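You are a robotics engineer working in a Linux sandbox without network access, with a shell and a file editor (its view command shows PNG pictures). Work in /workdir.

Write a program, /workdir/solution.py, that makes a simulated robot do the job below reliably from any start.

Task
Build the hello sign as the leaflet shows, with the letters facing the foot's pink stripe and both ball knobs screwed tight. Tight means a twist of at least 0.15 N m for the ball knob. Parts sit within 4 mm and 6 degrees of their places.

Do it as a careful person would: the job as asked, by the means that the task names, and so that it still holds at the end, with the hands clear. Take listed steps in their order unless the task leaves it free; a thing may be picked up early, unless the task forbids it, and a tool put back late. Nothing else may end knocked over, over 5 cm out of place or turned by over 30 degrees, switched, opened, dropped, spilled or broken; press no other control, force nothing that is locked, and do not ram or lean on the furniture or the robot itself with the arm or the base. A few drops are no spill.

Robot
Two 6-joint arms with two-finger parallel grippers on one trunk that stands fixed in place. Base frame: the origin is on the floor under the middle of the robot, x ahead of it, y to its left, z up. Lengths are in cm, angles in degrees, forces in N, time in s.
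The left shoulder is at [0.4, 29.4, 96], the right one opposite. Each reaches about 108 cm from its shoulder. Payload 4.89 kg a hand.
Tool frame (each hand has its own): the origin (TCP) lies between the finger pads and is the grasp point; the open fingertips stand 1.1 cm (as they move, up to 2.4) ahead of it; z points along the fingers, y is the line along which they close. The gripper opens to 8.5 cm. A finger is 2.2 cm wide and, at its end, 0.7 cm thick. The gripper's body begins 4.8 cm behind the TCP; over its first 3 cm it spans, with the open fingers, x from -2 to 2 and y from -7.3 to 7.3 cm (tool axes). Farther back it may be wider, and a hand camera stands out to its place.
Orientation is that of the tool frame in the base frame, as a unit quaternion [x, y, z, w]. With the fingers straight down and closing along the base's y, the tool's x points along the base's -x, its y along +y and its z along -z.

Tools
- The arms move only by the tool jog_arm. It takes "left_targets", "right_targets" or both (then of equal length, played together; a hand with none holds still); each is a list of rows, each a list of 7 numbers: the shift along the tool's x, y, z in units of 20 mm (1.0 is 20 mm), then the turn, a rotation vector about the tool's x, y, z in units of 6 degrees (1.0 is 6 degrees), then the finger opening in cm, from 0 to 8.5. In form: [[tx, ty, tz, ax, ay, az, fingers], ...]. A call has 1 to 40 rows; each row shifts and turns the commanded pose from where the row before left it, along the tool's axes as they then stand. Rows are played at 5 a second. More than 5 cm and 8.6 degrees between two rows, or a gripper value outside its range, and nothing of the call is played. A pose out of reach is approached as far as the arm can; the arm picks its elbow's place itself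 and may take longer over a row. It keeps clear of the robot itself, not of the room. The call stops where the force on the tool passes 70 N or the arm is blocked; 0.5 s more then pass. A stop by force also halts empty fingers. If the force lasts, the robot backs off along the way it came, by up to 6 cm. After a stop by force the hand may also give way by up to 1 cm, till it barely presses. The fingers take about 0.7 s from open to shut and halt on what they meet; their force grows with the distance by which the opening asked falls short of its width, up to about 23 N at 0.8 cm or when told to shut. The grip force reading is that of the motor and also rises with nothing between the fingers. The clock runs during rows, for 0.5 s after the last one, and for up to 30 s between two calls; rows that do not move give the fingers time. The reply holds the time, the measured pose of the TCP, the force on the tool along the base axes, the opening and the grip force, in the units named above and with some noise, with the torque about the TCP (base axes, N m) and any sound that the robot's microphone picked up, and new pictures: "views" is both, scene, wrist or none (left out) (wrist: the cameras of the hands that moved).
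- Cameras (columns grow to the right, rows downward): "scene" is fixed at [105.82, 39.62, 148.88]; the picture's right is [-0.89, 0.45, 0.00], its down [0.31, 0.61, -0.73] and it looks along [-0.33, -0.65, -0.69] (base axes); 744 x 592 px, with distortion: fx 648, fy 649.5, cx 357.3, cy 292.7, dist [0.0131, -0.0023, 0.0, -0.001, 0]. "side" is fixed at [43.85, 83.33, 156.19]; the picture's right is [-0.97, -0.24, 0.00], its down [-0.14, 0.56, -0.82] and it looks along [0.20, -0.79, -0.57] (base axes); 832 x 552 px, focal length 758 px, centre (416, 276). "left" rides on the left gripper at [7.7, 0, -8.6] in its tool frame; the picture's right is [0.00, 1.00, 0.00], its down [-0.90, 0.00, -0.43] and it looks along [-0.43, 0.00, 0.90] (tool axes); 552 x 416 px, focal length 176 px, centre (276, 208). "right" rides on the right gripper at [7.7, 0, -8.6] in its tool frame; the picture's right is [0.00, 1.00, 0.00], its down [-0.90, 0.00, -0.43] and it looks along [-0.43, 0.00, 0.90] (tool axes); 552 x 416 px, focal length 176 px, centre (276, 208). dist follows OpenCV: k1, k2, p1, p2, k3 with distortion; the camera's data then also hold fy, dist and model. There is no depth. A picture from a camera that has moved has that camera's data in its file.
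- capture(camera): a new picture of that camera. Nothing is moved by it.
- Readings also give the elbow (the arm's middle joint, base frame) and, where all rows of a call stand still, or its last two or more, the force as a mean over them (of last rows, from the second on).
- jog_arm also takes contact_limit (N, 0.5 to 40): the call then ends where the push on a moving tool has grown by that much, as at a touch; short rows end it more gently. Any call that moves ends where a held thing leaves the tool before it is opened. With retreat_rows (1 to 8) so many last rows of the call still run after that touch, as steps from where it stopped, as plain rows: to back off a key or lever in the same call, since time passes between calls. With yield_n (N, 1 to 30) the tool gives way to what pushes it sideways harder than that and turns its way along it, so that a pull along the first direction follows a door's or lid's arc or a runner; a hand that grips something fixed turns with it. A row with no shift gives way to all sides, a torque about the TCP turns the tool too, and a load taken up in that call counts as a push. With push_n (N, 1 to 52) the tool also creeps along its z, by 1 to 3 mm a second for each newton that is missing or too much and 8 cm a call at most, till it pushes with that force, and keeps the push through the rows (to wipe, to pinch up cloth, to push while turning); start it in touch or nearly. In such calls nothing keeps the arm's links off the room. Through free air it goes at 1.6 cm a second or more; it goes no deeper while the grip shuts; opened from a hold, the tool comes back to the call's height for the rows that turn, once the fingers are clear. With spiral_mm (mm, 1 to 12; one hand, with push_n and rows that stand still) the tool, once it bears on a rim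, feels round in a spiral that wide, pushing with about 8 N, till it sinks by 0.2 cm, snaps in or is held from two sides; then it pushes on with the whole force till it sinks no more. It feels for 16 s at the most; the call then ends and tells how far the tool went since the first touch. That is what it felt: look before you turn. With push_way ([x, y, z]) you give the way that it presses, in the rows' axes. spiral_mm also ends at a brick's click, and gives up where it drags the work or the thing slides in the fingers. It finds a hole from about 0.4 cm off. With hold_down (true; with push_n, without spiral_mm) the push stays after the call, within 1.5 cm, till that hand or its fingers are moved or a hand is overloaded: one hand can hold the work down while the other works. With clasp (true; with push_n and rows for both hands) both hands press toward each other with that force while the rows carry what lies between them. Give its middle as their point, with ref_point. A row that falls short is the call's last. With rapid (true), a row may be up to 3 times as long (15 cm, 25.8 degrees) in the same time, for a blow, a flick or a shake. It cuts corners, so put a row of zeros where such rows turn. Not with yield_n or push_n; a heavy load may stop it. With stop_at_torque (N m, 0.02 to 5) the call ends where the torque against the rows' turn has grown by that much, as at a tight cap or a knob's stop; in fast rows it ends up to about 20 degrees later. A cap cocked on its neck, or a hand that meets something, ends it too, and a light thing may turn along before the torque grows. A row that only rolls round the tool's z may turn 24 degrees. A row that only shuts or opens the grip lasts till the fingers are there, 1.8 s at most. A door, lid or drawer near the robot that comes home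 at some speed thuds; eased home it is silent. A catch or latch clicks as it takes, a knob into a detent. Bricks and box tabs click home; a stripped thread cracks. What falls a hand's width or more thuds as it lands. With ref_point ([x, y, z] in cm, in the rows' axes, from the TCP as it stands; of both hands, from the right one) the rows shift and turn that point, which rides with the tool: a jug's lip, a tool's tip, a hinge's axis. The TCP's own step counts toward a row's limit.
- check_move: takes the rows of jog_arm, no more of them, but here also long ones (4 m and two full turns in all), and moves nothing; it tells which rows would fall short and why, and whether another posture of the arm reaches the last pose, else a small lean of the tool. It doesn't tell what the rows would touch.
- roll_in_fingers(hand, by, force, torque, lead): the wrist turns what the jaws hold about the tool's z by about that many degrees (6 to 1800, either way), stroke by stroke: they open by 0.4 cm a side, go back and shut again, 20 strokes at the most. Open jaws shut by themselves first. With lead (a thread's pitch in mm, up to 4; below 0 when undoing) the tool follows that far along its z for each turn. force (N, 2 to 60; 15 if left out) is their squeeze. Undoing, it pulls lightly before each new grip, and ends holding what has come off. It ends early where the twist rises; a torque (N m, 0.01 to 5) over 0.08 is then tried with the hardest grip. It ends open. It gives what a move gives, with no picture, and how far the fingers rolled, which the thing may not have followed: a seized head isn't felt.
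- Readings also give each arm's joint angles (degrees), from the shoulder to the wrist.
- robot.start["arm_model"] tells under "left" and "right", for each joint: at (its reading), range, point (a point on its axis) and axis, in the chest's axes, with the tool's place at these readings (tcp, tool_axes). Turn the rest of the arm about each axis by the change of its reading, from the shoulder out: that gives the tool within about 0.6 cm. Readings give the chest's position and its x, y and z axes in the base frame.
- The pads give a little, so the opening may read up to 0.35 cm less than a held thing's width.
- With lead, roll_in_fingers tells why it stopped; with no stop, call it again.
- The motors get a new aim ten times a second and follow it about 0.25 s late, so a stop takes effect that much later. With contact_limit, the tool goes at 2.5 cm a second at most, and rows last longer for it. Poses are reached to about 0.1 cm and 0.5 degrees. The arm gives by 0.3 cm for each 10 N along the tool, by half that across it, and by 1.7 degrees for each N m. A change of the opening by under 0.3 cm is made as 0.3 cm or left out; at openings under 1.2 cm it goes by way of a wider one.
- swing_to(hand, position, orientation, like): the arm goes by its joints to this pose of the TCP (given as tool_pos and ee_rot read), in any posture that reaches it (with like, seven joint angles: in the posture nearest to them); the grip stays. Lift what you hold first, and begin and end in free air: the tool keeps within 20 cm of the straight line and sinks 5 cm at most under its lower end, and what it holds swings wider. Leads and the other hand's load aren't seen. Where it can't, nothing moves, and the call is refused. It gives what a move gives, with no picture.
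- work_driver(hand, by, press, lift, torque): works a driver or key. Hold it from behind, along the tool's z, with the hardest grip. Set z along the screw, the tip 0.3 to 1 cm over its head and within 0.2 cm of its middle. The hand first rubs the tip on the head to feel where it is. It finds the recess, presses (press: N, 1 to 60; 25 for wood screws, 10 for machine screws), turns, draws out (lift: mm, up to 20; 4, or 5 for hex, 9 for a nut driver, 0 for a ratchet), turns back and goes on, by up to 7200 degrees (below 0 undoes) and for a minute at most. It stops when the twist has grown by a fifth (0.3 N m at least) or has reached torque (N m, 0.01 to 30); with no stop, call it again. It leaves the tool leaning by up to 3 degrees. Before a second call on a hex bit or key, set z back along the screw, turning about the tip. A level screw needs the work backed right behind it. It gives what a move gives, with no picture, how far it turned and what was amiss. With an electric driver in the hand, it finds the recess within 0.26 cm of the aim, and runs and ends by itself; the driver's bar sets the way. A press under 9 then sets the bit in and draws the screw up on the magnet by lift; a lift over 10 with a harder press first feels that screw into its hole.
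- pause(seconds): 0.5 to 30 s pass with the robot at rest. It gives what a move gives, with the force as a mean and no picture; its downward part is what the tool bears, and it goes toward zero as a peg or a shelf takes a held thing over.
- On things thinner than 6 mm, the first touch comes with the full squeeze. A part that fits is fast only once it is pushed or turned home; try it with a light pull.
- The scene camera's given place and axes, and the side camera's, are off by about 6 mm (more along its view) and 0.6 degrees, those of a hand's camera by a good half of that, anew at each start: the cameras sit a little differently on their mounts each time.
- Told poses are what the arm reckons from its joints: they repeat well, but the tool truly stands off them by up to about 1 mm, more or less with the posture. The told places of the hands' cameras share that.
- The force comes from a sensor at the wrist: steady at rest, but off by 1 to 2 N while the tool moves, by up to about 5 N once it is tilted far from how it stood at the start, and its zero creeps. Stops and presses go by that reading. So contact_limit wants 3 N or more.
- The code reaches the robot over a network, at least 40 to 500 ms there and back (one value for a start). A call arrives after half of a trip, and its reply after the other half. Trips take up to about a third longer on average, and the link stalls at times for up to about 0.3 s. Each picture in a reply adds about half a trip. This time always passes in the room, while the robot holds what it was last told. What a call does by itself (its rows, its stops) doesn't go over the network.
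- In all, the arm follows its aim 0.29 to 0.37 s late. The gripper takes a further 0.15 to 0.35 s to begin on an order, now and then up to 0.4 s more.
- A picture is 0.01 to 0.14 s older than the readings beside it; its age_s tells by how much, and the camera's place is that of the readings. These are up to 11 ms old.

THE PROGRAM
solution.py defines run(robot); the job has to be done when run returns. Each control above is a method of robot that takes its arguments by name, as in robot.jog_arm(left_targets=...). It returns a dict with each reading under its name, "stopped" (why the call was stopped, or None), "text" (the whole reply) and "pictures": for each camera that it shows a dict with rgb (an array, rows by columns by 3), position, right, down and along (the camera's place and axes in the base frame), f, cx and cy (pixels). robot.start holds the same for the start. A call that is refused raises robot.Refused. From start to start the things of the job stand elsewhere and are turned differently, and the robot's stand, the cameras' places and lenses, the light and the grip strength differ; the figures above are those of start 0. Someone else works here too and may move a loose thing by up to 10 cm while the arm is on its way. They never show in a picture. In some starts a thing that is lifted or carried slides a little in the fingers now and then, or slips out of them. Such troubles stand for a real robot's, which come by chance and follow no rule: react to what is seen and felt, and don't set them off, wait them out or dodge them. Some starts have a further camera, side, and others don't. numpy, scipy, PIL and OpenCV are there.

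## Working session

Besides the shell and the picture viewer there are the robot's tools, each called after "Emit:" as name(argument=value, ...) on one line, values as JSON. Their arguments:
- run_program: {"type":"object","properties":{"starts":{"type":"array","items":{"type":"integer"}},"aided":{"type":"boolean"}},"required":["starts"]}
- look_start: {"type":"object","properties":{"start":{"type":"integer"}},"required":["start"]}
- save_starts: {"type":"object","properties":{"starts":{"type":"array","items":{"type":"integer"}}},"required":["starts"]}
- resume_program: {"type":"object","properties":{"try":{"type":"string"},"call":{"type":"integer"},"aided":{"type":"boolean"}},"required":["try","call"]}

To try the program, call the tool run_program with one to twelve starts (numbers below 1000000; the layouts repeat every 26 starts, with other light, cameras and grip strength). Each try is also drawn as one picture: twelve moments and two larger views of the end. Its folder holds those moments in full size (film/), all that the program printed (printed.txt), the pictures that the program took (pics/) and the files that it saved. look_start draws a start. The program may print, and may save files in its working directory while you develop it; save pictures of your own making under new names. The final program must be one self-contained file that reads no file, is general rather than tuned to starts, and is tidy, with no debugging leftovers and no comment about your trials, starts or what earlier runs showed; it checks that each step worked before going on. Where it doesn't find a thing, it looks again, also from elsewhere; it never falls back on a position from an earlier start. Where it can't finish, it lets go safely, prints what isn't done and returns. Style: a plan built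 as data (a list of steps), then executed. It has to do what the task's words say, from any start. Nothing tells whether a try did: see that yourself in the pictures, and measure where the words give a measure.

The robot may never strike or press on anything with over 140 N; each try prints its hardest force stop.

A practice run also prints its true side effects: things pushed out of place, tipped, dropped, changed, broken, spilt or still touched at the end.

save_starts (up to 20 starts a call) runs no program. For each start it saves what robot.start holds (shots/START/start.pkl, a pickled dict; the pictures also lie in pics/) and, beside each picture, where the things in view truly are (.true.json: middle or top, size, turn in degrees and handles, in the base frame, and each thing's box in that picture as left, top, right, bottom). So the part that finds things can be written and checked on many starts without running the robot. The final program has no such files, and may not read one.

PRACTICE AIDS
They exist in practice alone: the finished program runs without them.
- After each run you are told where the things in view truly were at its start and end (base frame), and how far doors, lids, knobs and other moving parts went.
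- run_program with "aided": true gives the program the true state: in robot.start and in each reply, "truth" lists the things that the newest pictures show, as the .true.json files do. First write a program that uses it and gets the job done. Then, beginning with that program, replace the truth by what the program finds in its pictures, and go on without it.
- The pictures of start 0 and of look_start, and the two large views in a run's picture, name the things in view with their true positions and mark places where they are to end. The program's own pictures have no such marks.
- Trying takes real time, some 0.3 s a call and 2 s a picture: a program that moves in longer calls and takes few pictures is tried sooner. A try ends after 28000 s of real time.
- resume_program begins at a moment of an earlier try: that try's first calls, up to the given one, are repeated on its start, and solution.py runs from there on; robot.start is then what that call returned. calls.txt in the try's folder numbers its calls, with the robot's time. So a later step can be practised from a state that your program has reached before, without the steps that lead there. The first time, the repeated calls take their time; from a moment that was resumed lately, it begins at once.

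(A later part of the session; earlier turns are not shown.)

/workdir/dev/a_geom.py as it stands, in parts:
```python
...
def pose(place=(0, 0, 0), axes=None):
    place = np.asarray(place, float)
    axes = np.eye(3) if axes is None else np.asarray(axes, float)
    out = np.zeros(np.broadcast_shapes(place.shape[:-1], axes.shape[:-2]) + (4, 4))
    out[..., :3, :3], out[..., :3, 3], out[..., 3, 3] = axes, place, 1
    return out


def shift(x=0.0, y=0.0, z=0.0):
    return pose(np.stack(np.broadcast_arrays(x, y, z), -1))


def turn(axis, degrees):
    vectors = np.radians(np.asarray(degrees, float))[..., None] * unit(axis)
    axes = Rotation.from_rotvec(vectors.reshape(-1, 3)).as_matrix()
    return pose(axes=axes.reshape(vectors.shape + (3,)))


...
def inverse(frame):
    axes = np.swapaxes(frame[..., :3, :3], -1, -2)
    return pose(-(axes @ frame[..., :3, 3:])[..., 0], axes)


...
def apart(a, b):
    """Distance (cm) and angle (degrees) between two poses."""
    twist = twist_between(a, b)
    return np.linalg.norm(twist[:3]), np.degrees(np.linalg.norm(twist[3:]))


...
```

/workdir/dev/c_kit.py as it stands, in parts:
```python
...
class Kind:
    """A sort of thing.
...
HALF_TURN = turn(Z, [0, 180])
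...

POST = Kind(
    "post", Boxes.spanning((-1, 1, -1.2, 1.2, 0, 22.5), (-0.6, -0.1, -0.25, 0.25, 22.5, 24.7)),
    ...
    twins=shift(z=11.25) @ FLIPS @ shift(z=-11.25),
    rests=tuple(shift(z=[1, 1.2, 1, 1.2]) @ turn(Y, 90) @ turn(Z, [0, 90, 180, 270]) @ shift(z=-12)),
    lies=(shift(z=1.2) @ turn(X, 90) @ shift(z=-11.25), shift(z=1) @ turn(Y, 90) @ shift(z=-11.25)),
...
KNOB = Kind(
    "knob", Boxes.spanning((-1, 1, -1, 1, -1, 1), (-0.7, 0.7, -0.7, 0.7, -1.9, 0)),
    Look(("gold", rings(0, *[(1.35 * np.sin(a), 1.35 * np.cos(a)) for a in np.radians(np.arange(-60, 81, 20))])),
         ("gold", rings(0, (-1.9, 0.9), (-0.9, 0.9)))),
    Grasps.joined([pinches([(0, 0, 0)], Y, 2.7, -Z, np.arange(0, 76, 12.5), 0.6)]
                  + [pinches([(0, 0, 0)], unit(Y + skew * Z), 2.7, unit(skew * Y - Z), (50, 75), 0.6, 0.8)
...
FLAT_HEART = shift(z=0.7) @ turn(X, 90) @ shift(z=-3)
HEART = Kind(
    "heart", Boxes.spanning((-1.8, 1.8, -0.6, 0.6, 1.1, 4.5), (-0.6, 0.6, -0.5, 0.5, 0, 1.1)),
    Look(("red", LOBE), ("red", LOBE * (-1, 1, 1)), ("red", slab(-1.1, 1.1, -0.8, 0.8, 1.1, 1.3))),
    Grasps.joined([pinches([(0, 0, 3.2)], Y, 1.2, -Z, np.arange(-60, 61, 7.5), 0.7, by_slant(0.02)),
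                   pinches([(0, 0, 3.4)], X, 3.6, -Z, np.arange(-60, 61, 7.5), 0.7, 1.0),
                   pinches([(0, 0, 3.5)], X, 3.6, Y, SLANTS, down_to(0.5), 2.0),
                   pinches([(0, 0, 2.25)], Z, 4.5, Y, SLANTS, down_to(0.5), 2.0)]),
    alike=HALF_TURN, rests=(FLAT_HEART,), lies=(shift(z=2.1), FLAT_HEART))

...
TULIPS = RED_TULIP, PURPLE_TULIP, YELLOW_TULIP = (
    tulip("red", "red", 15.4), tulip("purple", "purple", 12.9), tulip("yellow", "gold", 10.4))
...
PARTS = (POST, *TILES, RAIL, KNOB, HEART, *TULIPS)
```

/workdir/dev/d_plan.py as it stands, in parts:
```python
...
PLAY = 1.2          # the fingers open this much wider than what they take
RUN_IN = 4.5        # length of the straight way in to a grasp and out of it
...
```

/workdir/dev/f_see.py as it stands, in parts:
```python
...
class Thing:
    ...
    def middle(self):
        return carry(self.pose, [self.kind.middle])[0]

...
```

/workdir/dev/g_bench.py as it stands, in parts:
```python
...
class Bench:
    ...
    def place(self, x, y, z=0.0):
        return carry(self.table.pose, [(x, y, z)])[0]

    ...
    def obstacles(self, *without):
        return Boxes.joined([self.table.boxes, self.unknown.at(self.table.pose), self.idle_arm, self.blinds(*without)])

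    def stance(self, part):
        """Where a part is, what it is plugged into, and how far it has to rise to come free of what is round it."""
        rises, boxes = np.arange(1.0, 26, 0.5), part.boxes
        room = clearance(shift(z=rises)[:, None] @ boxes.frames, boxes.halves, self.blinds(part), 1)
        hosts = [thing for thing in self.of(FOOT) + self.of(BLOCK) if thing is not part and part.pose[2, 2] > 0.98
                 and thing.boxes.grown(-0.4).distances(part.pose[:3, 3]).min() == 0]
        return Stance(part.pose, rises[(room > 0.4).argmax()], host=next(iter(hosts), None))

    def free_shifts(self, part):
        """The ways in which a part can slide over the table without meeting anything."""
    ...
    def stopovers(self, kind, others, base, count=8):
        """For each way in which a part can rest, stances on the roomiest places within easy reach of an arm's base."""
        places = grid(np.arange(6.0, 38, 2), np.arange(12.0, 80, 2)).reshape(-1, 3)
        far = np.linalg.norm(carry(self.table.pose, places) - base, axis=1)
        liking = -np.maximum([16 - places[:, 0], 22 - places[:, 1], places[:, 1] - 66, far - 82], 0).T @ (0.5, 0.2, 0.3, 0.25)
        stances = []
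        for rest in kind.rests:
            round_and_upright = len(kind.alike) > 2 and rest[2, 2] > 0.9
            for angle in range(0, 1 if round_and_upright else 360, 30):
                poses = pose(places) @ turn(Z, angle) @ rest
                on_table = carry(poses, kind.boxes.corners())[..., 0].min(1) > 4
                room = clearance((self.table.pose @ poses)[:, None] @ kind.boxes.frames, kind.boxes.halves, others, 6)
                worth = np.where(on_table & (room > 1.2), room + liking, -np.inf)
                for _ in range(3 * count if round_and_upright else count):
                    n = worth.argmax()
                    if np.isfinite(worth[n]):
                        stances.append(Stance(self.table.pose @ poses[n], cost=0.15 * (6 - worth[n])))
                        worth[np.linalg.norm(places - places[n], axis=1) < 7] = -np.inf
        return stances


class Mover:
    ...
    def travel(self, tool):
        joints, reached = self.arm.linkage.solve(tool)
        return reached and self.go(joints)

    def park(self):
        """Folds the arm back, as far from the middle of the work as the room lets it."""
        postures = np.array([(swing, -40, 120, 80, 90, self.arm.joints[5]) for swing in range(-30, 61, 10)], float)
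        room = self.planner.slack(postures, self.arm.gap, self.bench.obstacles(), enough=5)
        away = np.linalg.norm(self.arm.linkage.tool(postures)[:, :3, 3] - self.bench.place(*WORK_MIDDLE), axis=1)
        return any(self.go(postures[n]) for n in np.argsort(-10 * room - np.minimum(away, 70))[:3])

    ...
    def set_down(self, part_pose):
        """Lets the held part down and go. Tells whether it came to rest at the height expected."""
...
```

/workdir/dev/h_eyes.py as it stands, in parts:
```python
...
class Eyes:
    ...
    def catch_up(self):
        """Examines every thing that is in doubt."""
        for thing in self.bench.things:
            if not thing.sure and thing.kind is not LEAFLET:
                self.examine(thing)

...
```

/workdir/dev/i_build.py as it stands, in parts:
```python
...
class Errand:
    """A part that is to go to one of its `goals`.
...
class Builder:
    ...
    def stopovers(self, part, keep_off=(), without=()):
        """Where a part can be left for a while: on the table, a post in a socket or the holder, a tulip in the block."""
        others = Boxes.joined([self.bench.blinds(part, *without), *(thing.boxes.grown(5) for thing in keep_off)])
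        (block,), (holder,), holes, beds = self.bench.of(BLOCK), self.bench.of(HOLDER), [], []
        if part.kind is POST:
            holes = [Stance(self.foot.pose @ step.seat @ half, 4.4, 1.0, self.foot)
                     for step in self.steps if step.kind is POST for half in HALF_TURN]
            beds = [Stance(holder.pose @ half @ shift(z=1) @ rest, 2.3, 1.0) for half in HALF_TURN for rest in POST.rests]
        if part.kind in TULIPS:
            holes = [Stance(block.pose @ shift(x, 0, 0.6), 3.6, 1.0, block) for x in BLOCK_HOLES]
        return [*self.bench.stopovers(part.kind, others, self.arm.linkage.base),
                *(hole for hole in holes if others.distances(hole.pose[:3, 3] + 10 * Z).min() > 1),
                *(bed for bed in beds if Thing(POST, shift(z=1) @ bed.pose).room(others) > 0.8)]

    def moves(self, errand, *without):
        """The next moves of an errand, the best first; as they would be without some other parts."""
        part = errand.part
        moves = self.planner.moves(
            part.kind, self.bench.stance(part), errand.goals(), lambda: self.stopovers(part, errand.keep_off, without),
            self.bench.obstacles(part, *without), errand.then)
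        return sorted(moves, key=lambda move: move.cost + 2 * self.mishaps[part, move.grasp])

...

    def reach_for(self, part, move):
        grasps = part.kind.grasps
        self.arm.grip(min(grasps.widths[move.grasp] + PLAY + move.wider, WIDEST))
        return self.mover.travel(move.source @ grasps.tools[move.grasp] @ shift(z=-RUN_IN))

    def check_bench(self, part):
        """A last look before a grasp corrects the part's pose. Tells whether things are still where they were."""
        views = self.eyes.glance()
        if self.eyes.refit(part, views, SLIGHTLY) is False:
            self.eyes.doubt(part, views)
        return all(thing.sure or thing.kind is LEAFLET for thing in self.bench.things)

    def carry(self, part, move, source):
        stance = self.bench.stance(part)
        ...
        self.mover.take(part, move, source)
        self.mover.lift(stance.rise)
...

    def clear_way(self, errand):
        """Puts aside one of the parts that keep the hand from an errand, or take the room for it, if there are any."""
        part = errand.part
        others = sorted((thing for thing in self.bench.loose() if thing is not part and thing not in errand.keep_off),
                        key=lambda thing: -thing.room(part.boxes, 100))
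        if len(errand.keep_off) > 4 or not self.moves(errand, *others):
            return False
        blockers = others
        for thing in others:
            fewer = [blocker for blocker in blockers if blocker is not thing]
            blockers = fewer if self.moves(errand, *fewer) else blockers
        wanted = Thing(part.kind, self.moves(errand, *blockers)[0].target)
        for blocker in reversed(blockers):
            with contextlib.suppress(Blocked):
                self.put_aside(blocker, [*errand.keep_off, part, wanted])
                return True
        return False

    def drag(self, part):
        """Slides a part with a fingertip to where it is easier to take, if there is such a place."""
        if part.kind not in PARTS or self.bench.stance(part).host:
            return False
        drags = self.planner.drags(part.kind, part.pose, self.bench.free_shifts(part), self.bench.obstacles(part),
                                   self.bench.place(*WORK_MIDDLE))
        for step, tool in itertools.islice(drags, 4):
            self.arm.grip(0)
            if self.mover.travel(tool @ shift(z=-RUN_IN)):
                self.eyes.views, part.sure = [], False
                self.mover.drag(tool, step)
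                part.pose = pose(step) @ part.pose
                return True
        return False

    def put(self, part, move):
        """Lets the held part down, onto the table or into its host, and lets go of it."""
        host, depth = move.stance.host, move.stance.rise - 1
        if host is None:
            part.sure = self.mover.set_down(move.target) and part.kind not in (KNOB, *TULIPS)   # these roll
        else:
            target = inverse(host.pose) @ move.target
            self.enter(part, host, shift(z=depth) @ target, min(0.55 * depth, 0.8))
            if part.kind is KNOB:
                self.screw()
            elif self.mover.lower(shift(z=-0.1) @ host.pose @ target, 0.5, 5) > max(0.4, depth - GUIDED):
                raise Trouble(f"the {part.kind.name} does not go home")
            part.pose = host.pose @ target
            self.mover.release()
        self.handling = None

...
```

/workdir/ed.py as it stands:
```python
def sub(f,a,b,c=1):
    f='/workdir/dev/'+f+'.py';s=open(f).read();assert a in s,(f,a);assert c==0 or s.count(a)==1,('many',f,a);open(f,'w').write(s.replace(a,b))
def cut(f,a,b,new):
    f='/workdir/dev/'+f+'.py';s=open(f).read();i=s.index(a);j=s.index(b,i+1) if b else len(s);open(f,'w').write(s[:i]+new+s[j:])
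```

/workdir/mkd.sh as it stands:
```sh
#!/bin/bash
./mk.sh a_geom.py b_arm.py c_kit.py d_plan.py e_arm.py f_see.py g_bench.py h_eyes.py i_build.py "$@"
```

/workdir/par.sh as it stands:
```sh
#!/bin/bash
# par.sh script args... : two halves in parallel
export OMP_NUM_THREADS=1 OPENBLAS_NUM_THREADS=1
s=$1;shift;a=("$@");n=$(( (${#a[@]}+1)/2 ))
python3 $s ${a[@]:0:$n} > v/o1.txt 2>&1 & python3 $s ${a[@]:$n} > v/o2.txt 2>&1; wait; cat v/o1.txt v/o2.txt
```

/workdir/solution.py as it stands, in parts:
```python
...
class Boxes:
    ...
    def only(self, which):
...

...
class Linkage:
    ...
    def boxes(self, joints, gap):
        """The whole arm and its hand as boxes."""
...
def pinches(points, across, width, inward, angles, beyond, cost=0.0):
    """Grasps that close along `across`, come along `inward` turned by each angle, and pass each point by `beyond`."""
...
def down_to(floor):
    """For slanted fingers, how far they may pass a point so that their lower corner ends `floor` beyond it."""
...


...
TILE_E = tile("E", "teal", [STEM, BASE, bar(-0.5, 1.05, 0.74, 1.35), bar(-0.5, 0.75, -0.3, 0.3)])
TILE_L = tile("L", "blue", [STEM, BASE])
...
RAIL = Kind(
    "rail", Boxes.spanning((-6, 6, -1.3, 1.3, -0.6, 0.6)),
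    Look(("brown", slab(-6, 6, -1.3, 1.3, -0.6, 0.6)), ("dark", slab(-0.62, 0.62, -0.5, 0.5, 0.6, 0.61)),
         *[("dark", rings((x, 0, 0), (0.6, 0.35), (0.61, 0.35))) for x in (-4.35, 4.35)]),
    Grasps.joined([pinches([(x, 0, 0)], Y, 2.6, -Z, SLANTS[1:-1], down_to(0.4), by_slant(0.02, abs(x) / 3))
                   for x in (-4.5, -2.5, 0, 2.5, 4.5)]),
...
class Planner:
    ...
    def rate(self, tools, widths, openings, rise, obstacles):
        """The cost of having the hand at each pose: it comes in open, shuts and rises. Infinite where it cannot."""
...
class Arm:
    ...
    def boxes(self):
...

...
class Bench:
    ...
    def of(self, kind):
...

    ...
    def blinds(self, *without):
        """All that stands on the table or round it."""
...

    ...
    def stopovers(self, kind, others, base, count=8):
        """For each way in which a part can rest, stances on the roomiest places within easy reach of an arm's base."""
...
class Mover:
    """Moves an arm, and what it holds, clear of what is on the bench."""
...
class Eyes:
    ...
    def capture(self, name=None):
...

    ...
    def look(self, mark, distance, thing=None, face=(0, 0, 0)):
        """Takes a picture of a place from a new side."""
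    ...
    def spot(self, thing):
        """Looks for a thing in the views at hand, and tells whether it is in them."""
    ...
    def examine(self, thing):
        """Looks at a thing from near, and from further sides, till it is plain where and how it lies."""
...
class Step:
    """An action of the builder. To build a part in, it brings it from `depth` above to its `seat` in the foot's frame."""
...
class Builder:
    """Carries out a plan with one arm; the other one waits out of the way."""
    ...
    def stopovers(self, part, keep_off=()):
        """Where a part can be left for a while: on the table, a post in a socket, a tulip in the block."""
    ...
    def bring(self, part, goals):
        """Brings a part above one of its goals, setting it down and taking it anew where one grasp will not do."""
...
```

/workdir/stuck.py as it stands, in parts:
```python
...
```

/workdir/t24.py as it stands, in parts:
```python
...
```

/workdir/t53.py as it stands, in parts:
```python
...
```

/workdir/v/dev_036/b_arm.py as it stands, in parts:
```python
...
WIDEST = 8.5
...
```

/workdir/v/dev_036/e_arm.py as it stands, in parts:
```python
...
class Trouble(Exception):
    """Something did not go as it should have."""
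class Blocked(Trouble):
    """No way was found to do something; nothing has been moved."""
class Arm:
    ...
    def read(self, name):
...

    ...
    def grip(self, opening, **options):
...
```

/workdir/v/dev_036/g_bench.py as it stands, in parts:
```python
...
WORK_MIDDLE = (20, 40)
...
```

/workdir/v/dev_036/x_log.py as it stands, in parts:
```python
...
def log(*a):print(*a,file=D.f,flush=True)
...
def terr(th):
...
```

```bash
cd /workdir; cat > /tmp/e9.py <<'E'
exec(open('/workdir/ed.py').read())
sub('c_kit','rests=(FLAT_HEART,), lies=(shift(z=2.1), FLAT_HEART))','rests=(FLAT_HEART, np.eye(4)), lies=(shift(z=2.1), FLAT_HEART))')
sub('c_kit','''    rests=tuple(shift(z=[1, 1.2, 1, 1.2]) @ turn(Y, 90) @ turn(Z, [0, 90, 180, 270]) @ shift(z=-12)),''','''    rests=(*LYING_POST, np.eye(4)),''')
sub('c_kit','''POST = Kind(''','''LYING_POST = shift(z=[1, 1.2, 1, 1.2]) @ turn(Y, 90) @ turn(Z, [0, 90, 180, 270]) @ shift(z=-12)
POST = Kind(''')
sub('i_build','for half in HALF_TURN for rest in POST.rests]','for half in HALF_TURN for rest in LYING_POST]')
sub('g_bench','''            round_and_upright = len(kind.alike) > 2 and rest[2, 2] > 0.9
''','''            round_and_upright = len(kind.alike) > 2 and rest[2, 2] > 0.9
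            shaky = 20 * (Thing(kind, rest).middle[2] > 5)
''')
sub('g_bench','cost=0.15 * (6 - worth[n])))','cost=0.15 * (6 - worth[n]) + shaky))')
sub('i_build','''self.mover.set_down(move.target) and part.kind not in (KNOB, *TULIPS)   # these roll''','''self.mover.set_down(move.target) and part.kind not in (KNOB, HEART, *TULIPS)   # these roll or tip''')
cut('i_build','''        part = errand.part
        for _ in range(8):''','''    def reach_for''','''        part, cleared = errand.part, []
        for _ in range(10):
            self.eyes.catch_up()
            move = next((move for move in self.moves(errand)[:8] if self.reach_for(part, move)), None)
            if move:
                planned, believed = inverse(part.pose) @ move.source, part.pose
                if self.check_bench(part) and apart(part.pose, believed)[0] < 0.7:
                    self.carry(part, move, part.pose @ planned)
                    return move
            elif not (self.drag(errand, True) or self.clear_way(errand, cleared) or self.drag(errand, False)):
                raise Blocked(f"the hand cannot get at the {part.kind.name}")
        raise Trouble(f"the {part.kind.name} cannot be taken")

''')
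sub('i_build','''    def clear_way(self, errand):''','''    def clear_way(self, errand, cleared):''')
sub('i_build','''if thing is not part and thing not in errand.keep_off),
                        key''','''if thing not in (part, *errand.keep_off, *cleared)),
                        key''')
sub('i_build','''[*errand.keep_off, part, wanted])
''','''[*errand.keep_off, part, wanted])
                cleared.append(blocker)
''')
cut('i_build','''    def drag(self, part):''','''    def put(self''','''    def drag(self, errand, all_the_way):
        """Slides a part with a fingertip to where it is easier to take; `all_the_way`, only to where it can be taken."""
        part, frame = errand.part, errand.part.pose
        if part.kind not in PARTS or self.bench.stance(part).host:
            return False
        drags = self.planner.drags(part.kind, frame, self.bench.free_shifts(part), self.bench.obstacles(part),
                                   self.bench.place(*WORK_MIDDLE))
        for step, tool in itertools.islice(drags, 4):
            part.pose = pose(step) @ frame
            enough = not all_the_way or self.moves(errand)
            part.pose = frame
            if enough and self.mover.approach(tool, 0):
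                self.eyes.views, part.pose, part.sure = [], pose(step) @ frame, False
                self.mover.drag(tool, step)
                return True
        return False

''')
sub('i_build','''        self.arm.grip(min(grasps.widths[move.grasp] + PLAY + move.wider, WIDEST))
        return self.mover.travel(move.source @ grasps.tools[move.grasp] @ shift(z=-RUN_IN))''','''        return self.mover.approach(move.source @ grasps.tools[move.grasp], grasps.widths[move.grasp] + PLAY + move.wider)''')
sub('g_bench','''    def park(self):''','''    def approach(self, tool, opening):
        """Goes to where the straight way in to a pose begins, if there is a free way."""
        self.arm.grip(min(opening, WIDEST))
        return self.travel(tool @ shift(z=-RUN_IN))

    def park(self):''')
E
python3 /tmp/e9.py; cat v/o1.txt v/o2.txt | grep -v " ok " | awk '{print "v/stuck_"$1".pkl"}' > v/list2.txt; timeout 570 ./par.sh stuck.py $(cat v/list2.txt) > /dev/null; cat v/o1.txt v/o2.txt | cut -c1-170
```

```text
5_31 heart [11. 12.] [0. 1. 0.] (2, 27) ok heart~ heart~ heart 3.9s
19_37 heart [15. 19.] [0. 1. 0.] (6, 31) ok heart~ heart 1.2s
14_15 letter O [27. 38.] [-0.  1.  0.] (2, 17) ok knob^ rail^ H^ L^ knob^ rail^ yellow^ O~ O~ O~ O 100.8s
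9_40 heart [25. 31.] [0. 1. 0.] (13, 27) ok heart~ heart~ heart 3.3s
6_26 rail [36. 18.] [0. 1. 0.] (0, 0) STUCK the hand cannot get at the rail DRAG DRAG 4.1s
6_37 heart [34. 33.] [0. 1. 0.] (0, 21) ok DRAG heart~ heart~ heart 6.4s
4_7 post [33. 12.] [-1.  0.  0.] (18, 48) ok post~ post 1.6s
6_4 post [53. 43.] [ 0. -1.  0.] (0, 0) STUCK the hand cannot get at the post  1.2s
21_33 heart [26. 19.] [0. 1. 0.] (0, 22) ok DRAG heart~ heart~ heart 7.0s
13_30 knob [51. 32.] [1. 0. 0.] (0, 10) STUCK the hand cannot get at the knob  0.9s
13_39 heart [16. 16.] [0. 1. 0.] (0, 21) ok DRAG heart~ heart~ heart 5.3s
2_22 rail [20. 66.] [0. 1. 0.] (0, 0) STUCK the hand cannot get at the rail  0.8s
2_34 heart [15. 10.] [0. 1. 0.] (2, 31) ok heart~ heart~ heart 4.0s
14_16 letter O [10. 31.] [ 0. -1.  0.] (0, 25) ok rail^ purple^ red^ yellow^ L^ DRAG O~ O~ O 62.9s
14_26 letter L [17. 25.] [-0.  1.  0.] (19, 28) ok knob^ rail^ knob^ purple^ L~ L 36.7s
14_3 letter H [35. 68.] [-0.  1.  0.] (0, 0) STUCK the hand cannot get at the letter H  0.8s
14_52 heart [20.  7.] [0. 1. 0.] (3, 25) ok heart~ heart~ heart 2.8s
3_34 heart [14. 16.] [0. 1. 0.] (0, 21) ok DRAG heart~ heart~ heart 6.1s
3_39 purple tulip [ 4. 23.] [-1.  0.  0.] (0, 25) STUCK the hand cannot get at the purple tulip  0.4s
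3_6 post [34. 23.] [-1.  0.  0.] (27, 52) ok post~ post 1.7s
4_10 post [15. 25.] [1. 0. 0.] (29, 53) ok post~ post 1.5s
15_36 heart [11.  8.] [0. 1. 0.] (0, 29) ok DRAG heart~ heart~ heart 6.5s
4_24 rail [39. 33.] [0. 1. 0.] (0, 0) STUCK the hand cannot get at the rail DRAG DRAG 3.7s
4_38 heart [26. 17.] [0. 1. 0.] (0, 20) ok DRAG heart~ heart~ heart 6.1s
16_28 letter H [30. 50.] [ 0. -1.  0.] (0, 24) STUCK the hand cannot get at the letter H  1.4s
4_8 post [36. 16.] [-1.  0. -0.] (17, 37) ok post~ post 1.4s
16_44 heart [5. 6.] [0. 1. 0.] (0, 24) STUCK the hand cannot get at the heart  0.3s
5_32 heart [15. 11.] [0. 1. 0.] (0, 26) ok DRAG heart~ heart~ heart 6.0s
17_3 post [52. 47.] [ 1.  0. -0.] (0, 0) STUCK the hand cannot get at the post  1.2s
17_37 heart [13. 33.] [0. 1. 0.] (4, 30) ok heart~ heart~ heart 3.7s
6_25 rail [33. 19.] [0. 1. 0.] (0, 0) STUCK the hand cannot get at the rail DRAG DRAG 4.1s
18_31 heart [13. 16.] [0. 1. 0.] (3, 23) ok heart~ heart~ heart 3.9s
6_38 heart [15.  9.] [0. 1. 0.] (3, 32) ok heart~ heart~ heart 3.5s
19_38 heart [19. 21.] [0. 1. 0.] (11, 28) ok heart~ heart~ heart 3.5s
```

```bash
cd /workdir
cat > dev/x_t1.py <<'E'


def truth_of(b,th):
    b.eyes.capture();b.eyes.capture('scene');return terr(th)
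def forced_drag(b,part,want):
    sh_=b.bench.free_shifts(part);sh_=sh_[np.abs(np.linalg.norm(sh_,axis=1)-5)<.1]
    sh_=sh_[np.argsort(-sh_@want)]
    for step in sh_[:6]:
        body=part.boxes.only([0]);spot=body.frames[0,:3,3].copy();surface=carry(part.pose,part.kind.look.points);spot[2]=surface[np.linalg.norm((surface-spot)[:,:2],axis=1)<2.2,2].max()
        tools=np.concatenate([pinches([spot],a,0.,-Z,(-45,-30,30,45),down_to(0)).tools for a in turn(Z,np.arange(0,180,15))[:,:3,1]]);z=np.zeros(len(tools));ob=b.bench.obstacles(part)
        c=b.planner.rate(tools,z,z,1.,ob)+b.planner.rate(pose(step)@tools,z,z,1.,ob)
        if np.isfinite(c).any() and b.mover.approach(tools[c.argmin()],0):
            log('DRAG',part.kind.name,step,tools[c.argmin()][:3,2]);b.eyes.views=[];part.pose=pose(step)@part.pose;want=part.pose;part.sure=False;b.mover.drag(tools[c.argmin()],step);b.eyes.examine(part);log('  DRAGGED off by %.1f cm %.0f deg'%apart(want,part.pose),(part.pose-want)[:3,3]);return
def tests(b,_):
    R=b.bench.table.pose[:3,:3]
    for part,want in ((b.bench.of(POST)[0],-X),(b.bench.of(KNOB)[0],Y),(b.bench.of(TILE_E)[0],None),(b.bench.of(TILE_E)[0],Y),(b.bench.of(RAIL)[0],Y)):
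        forced_drag(b,part,R@want if want is not None else part.pose[:3,1])
def stand(b,_):
    for kind,rest in ((POST,np.eye(4)),(HEART,FLAT_HEART),(HEART,np.eye(4))):
        part=b.bench.of(kind)[0];old=kind.rests;kind.rests=(rest,);st=b.bench.stopovers(kind,b.bench.blinds(part),b.arm.linkage.base);kind.rests=old
        for s in st:s.cost%=20
        b.put(part,b.bring(part,lambda:st));want=part.pose;b.eyes.examine(part);log('  STOOD off by %.1f cm %.0f deg'%apart(want,part.pose))
Builder.tests=tests;Builder.stand=stand
_plan=make_plan
def make_plan():
    p=_plan();return p[:3]+[Step('tests','tests'),Step('stand','stand')]+p[3:]
_bi=Builder.build_in
def bi(b,step):
    if step.kind is TILE_L:raise SystemExit
    _bi(b,step)
Builder.build_in=bi
_r2=run
def run(robot):
    with contextlib.suppress(SystemExit):_r2(robot)
E
./mkd.sh x_log.py x_t1.py; python3 -c "import ast;ast.parse(open('solution.py').read())"
```

```text
(no output)
```

Emit:
run_program(starts=[25], aided=true)

```text
start 25: the program ran to its end; ended at 1000 s after 428 calls; force stops 0; side effects: none; picture: runs/037_start25/film.png
truly, at the start (base frame, cm): sign foot middle [76.2, -15.4, 76.0], turned -83.0 degrees; grooved post middle [90.6, -5.7, 75.2], turned 179.0 degrees; grooved post middle [90.6, -42.6, 75.2], turned 1.0 degrees; letter tile middle [63.2, -10.2, 75.9], turned 116.0 degrees; letter tile middle [64.9, 12.3, 75.9], turned 103.0 degrees; letter tile middle [97.8, -7.9, 75.9], turned 161.0 degrees; letter tile middle [72.1, 13.6, 75.9], turned 160.0 degrees; letter tile middle [85.9, -26.4, 75.9], turned 85.0 degrees; top rail middle [69.8, -55.4, 74.6], turned 180.0 degrees; heart topper middle [65.0, -48.7, 78.3], turned -75.0 degrees; wooden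 tulip middle [63.7, -43.1, 82.3], turned -75.0 degrees; wooden tulip middle [60.7, -32.5, 79.8], turned -75.0 degrees; wooden tulip middle [62.1, -38.0, 81.1], turned -75.0 degrees; ball knob middle [78.4, -36.0, 75.3], turned 39.0 degrees; ball knob middle [60.6, -17.6, 75.3], turned 72.0 degrees; tulip block middle [62.9, -40.7, 75.6], turned -75.0 degrees
truly, at the end (base frame, cm): sign foot middle [76.2, -15.4, 76.0], turned -83.0 degrees; grooved post middle [75.7, -11.5, 87.0], turned -83.0 degrees; grooved post middle [76.7, -19.4, 87.0], turned 97.0 degrees; letter tile middle [76.1, -15.5, 79.9], turned -82.0 degrees; letter tile middle [64.9, 12.3, 75.9], turned 103.0 degrees; letter tile middle [71.5, -34.4, 75.9], turned 60.0 degrees; letter tile middle [71.6, 17.3, 74.7], turned 157.0 degrees; letter tile middle [85.9, -26.4, 75.9], turned 85.0 degrees; top rail middle [67.4, -18.2, 74.6], turned -89.0 degrees; heart topper middle [73.3, -42.2, 76.2], turned -150.0 degrees; wooden tulip middle [77.9, 9.6, 74.8], turned 104.0 degrees; wooden tulip middle [60.7, -32.6, 79.8], turned -76.0 degrees; wooden tulip middle [84.4, -48.2, 74.8], turned -115.0 degrees; ball knob middle [80.7, -37.5, 75.3], turned -29.0 degrees; ball knob middle [61.9, -16.7, 75.2], turned 18.0 degrees; tile holder middle [72.5, 1.0, 75.1], turned -90.0 degrees
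Trouble while trying to stand: stopped in row 6 (right hand): the held thing left the tool; the commanded pose is now the measured one.
```

```bash
cd /workdir && ls runs | tail -5 && grep "DRAG\|STOOD\|PRINT\|CARRY" runs/037_start25/log.txt | cut -c1-260 | head -80
```

```text
035_start3
036_start18
036_start4
036_start5
037_start25
CARRY 53 letter L table cost 8.4 g 13 1.4 slants 30 30 wider 0.0 to [ 71.41 -34.35  75.9 ]
CARRY 80 rail table cost 20.4 g 13 2.6 slants 45 45 wider 2.6 to [ 67.4  -24.35  74.6 ]
DRAG post [-4.62 -1.91  0.  ] [-0.13 -0.48 -0.87]
  DRAGGED off by 0.5 cm 1 deg [ 0.43  0.28 -0.  ]
DRAG knob [4.62 1.91 0.  ] [-0.13 -0.48 -0.87]
  DRAGGED off by 3.4 cm 21 deg [-3.22 -1.05 -0.  ]
DRAG letter E [-1.91 -4.62  0.  ] [ 0.5   0.   -0.87]
  DRAGGED off by 4.1 cm 90 deg [ 1.45  3.56 -1.3 ]
DRAG letter E [0. 5. 0.] [ 0.5   0.   -0.87]
  DRAGGED off by 0.2 cm 0 deg [ 0.03 -0.17  0.  ]
DRAG rail [0. 5. 0.] [-0.5   0.   -0.87]
  DRAGGED off by 1.2 cm 1 deg [-0.04  1.21  0.  ]
CARRY 176 post table cost 13.1 g 20 2.0 slants 0 0 wider 0.0 to [84.39  1.01 76.2 ]
CARRY 190 post last cost 2.7 g 77 2.0 slants 45 45 wider 0.0 to [ 89.41 -36.34  74.  ]
PRINT 195 Trouble while trying to stand: stopped in row 6 (right hand): the held thing left the tool; the commanded pose is now the measured one.
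CARRY 215 post last cost 3.4 g 51 2.0 slants 45 45 wider 0.0 to [ 89.41 -36.34  74.  ]
  STOOD off by 0.1 cm 0 deg
CARRY 235 red tulip table cost 14.4 g 16 2.4 slants 45 41 wider 0.0 to [85.56  9.66 74.3 ]
CARRY 253 purple tulip table cost 14.2 g 18 2.4 slants 60 26 wider 0.0 to [ 89.52 -52.17  74.3 ]
CARRY 273 heart table cost 13.3 g 22 1.2 slants 22 22 wider 0.0 to [ 73.41 -42.35  74.  ]
CARRY 291 heart last cost 6.5 g 71 3.6 slants 45 45 wider 0.0 to [ 78.02 -47.85  74.7 ]
  STOOD off by 0.2 cm 1 deg
CARRY 311 heart last cost 6.1 g 71 3.6 slants 45 45 wider 0.0 to [ 73.41 -42.35  74.  ]
  STOOD off by 0.2 cm 0 deg
CARRY 331 post host cost 13.2 g 47 2.0 slants 17 75 wider 0.2 to [ 76.63 -19.41  74.6 ]
CARRY 364 post last cost 0.0 g 243 2.4 slants 0 0 wider 0.0 to [ 75.62 -11.48  74.6 ]
CARRY 384 post last cost 0.0 g 243 2.4 slants 0 0 wider 0.0 to [ 76.62 -19.4   74.6 ]
CARRY 406 letter O last cost 1.9 g 9 1.4 slants 0 0 wider 0.0 to [ 76.12 -15.45  90.9 ]
```

```bash
cd /workdir && wc -l dev/*.py && cat dev/x_t1.py
```

```text
   182 dev/a_geom.py
    96 dev/b_arm.py
   259 dev/c_kit.py
   264 dev/d_plan.py
    86 dev/e_arm.py
   395 dev/f_see.py
   205 dev/g_bench.py
   181 dev/h_eyes.py
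   418 dev/i_build.py
    24 dev/x1.py
    15 dev/x10.py
    22 dev/x11.py
    38 dev/x2.py
    26 dev/x3.py
    19 dev/x4.py
    27 dev/x5.py
    18 dev/x6.py
    13 dev/x7.py
     9 dev/x8.py
     5 dev/x9.py
    60 dev/x_base.py
    99 dev/x_lab.py
    76 dev/x_log.py
    15 dev/x_resume.py
    34 dev/x_t1.py
    28 dev/x_truth.py
  2614 total


def truth_of(b,th):
    b.eyes.capture();b.eyes.capture('scene');return terr(th)
def forced_drag(b,part,want):
    sh_=b.bench.free_shifts(part);sh_=sh_[np.abs(np.linalg.norm(sh_,axis=1)-5)<.1]
    sh_=sh_[np.argsort(-sh_@want)]
    for step in sh_[:6]:
        body=part.boxes.only([0]);spot=body.frames[0,:3,3].copy();surface=carry(part.pose,part.kind.look.points);spot[2]=surface[np.linalg.norm((surface-spot)[:,:2],axis=1)<2.2,2].max()
        tools=np.concatenate([pinches([spot],a,0.,-Z,(-45,-30,30,45),down_to(0)).tools for a in turn(Z,np.arange(0,180,15))[:,:3,1]]);z=np.zeros(len(tools));ob=b.bench.obstacles(part)
        c=b.planner.rate(tools,z,z,1.,ob)+b.planner.rate(pose(step)@tools,z,z,1.,ob)
        if np.isfinite(c).any() and b.mover.approach(tools[c.argmin()],0):
            log('DRAG',part.kind.name,step,tools[c.argmin()][:3,2]);b.eyes.views=[];part.pose=pose(step)@part.pose;want=part.pose;part.sure=False;b.mover.drag(tools[c.argmin()],step);b.eyes.examine(part);log('  DRAGGED off by %.1f cm %.0f deg'%apart(want,part.pose),(part.pose-want)[:3,3]);return
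def tests(b,_):
    R=b.bench.table.pose[:3,:3]
    for part,want in ((b.bench.of(POST)[0],-X),(b.bench.of(KNOB)[0],Y),(b.bench.of(TILE_E)[0],None),(b.bench.of(TILE_E)[0],Y),(b.bench.of(RAIL)[0],Y)):
        forced_drag(b,part,R@want if want is not None else part.pose[:3,1])
def stand(b,_):
    for kind,rest in ((POST,np.eye(4)),(HEART,FLAT_HEART),(HEART,np.eye(4))):
        part=b.bench.of(kind)[0];old=kind.rests;kind.rests=(rest,);st=b.bench.stopovers(kind,b.bench.blinds(part),b.arm.linkage.base);kind.rests=old
        for s in st:s.cost%=20
        b.put(part,b.bring(part,lambda:st));want=part.pose;b.eyes.examine(part);log('  STOOD off by %.1f cm %.0f deg'%apart(want,part.pose))
Builder.tests=tests;Builder.stand=stand
_plan=make_plan
def make_plan():
    p=_plan();return p[:3]+[Step('tests','tests'),Step('stand','stand')]+p[3:]
_bi=Builder.build_in
def bi(b,step):
    if step.kind is TILE_L:raise SystemExit
    _bi(b,step)
Builder.build_in=bi
_r2=run
def run(robot):
    with contextlib.suppress(SystemExit):_r2(robot)
```

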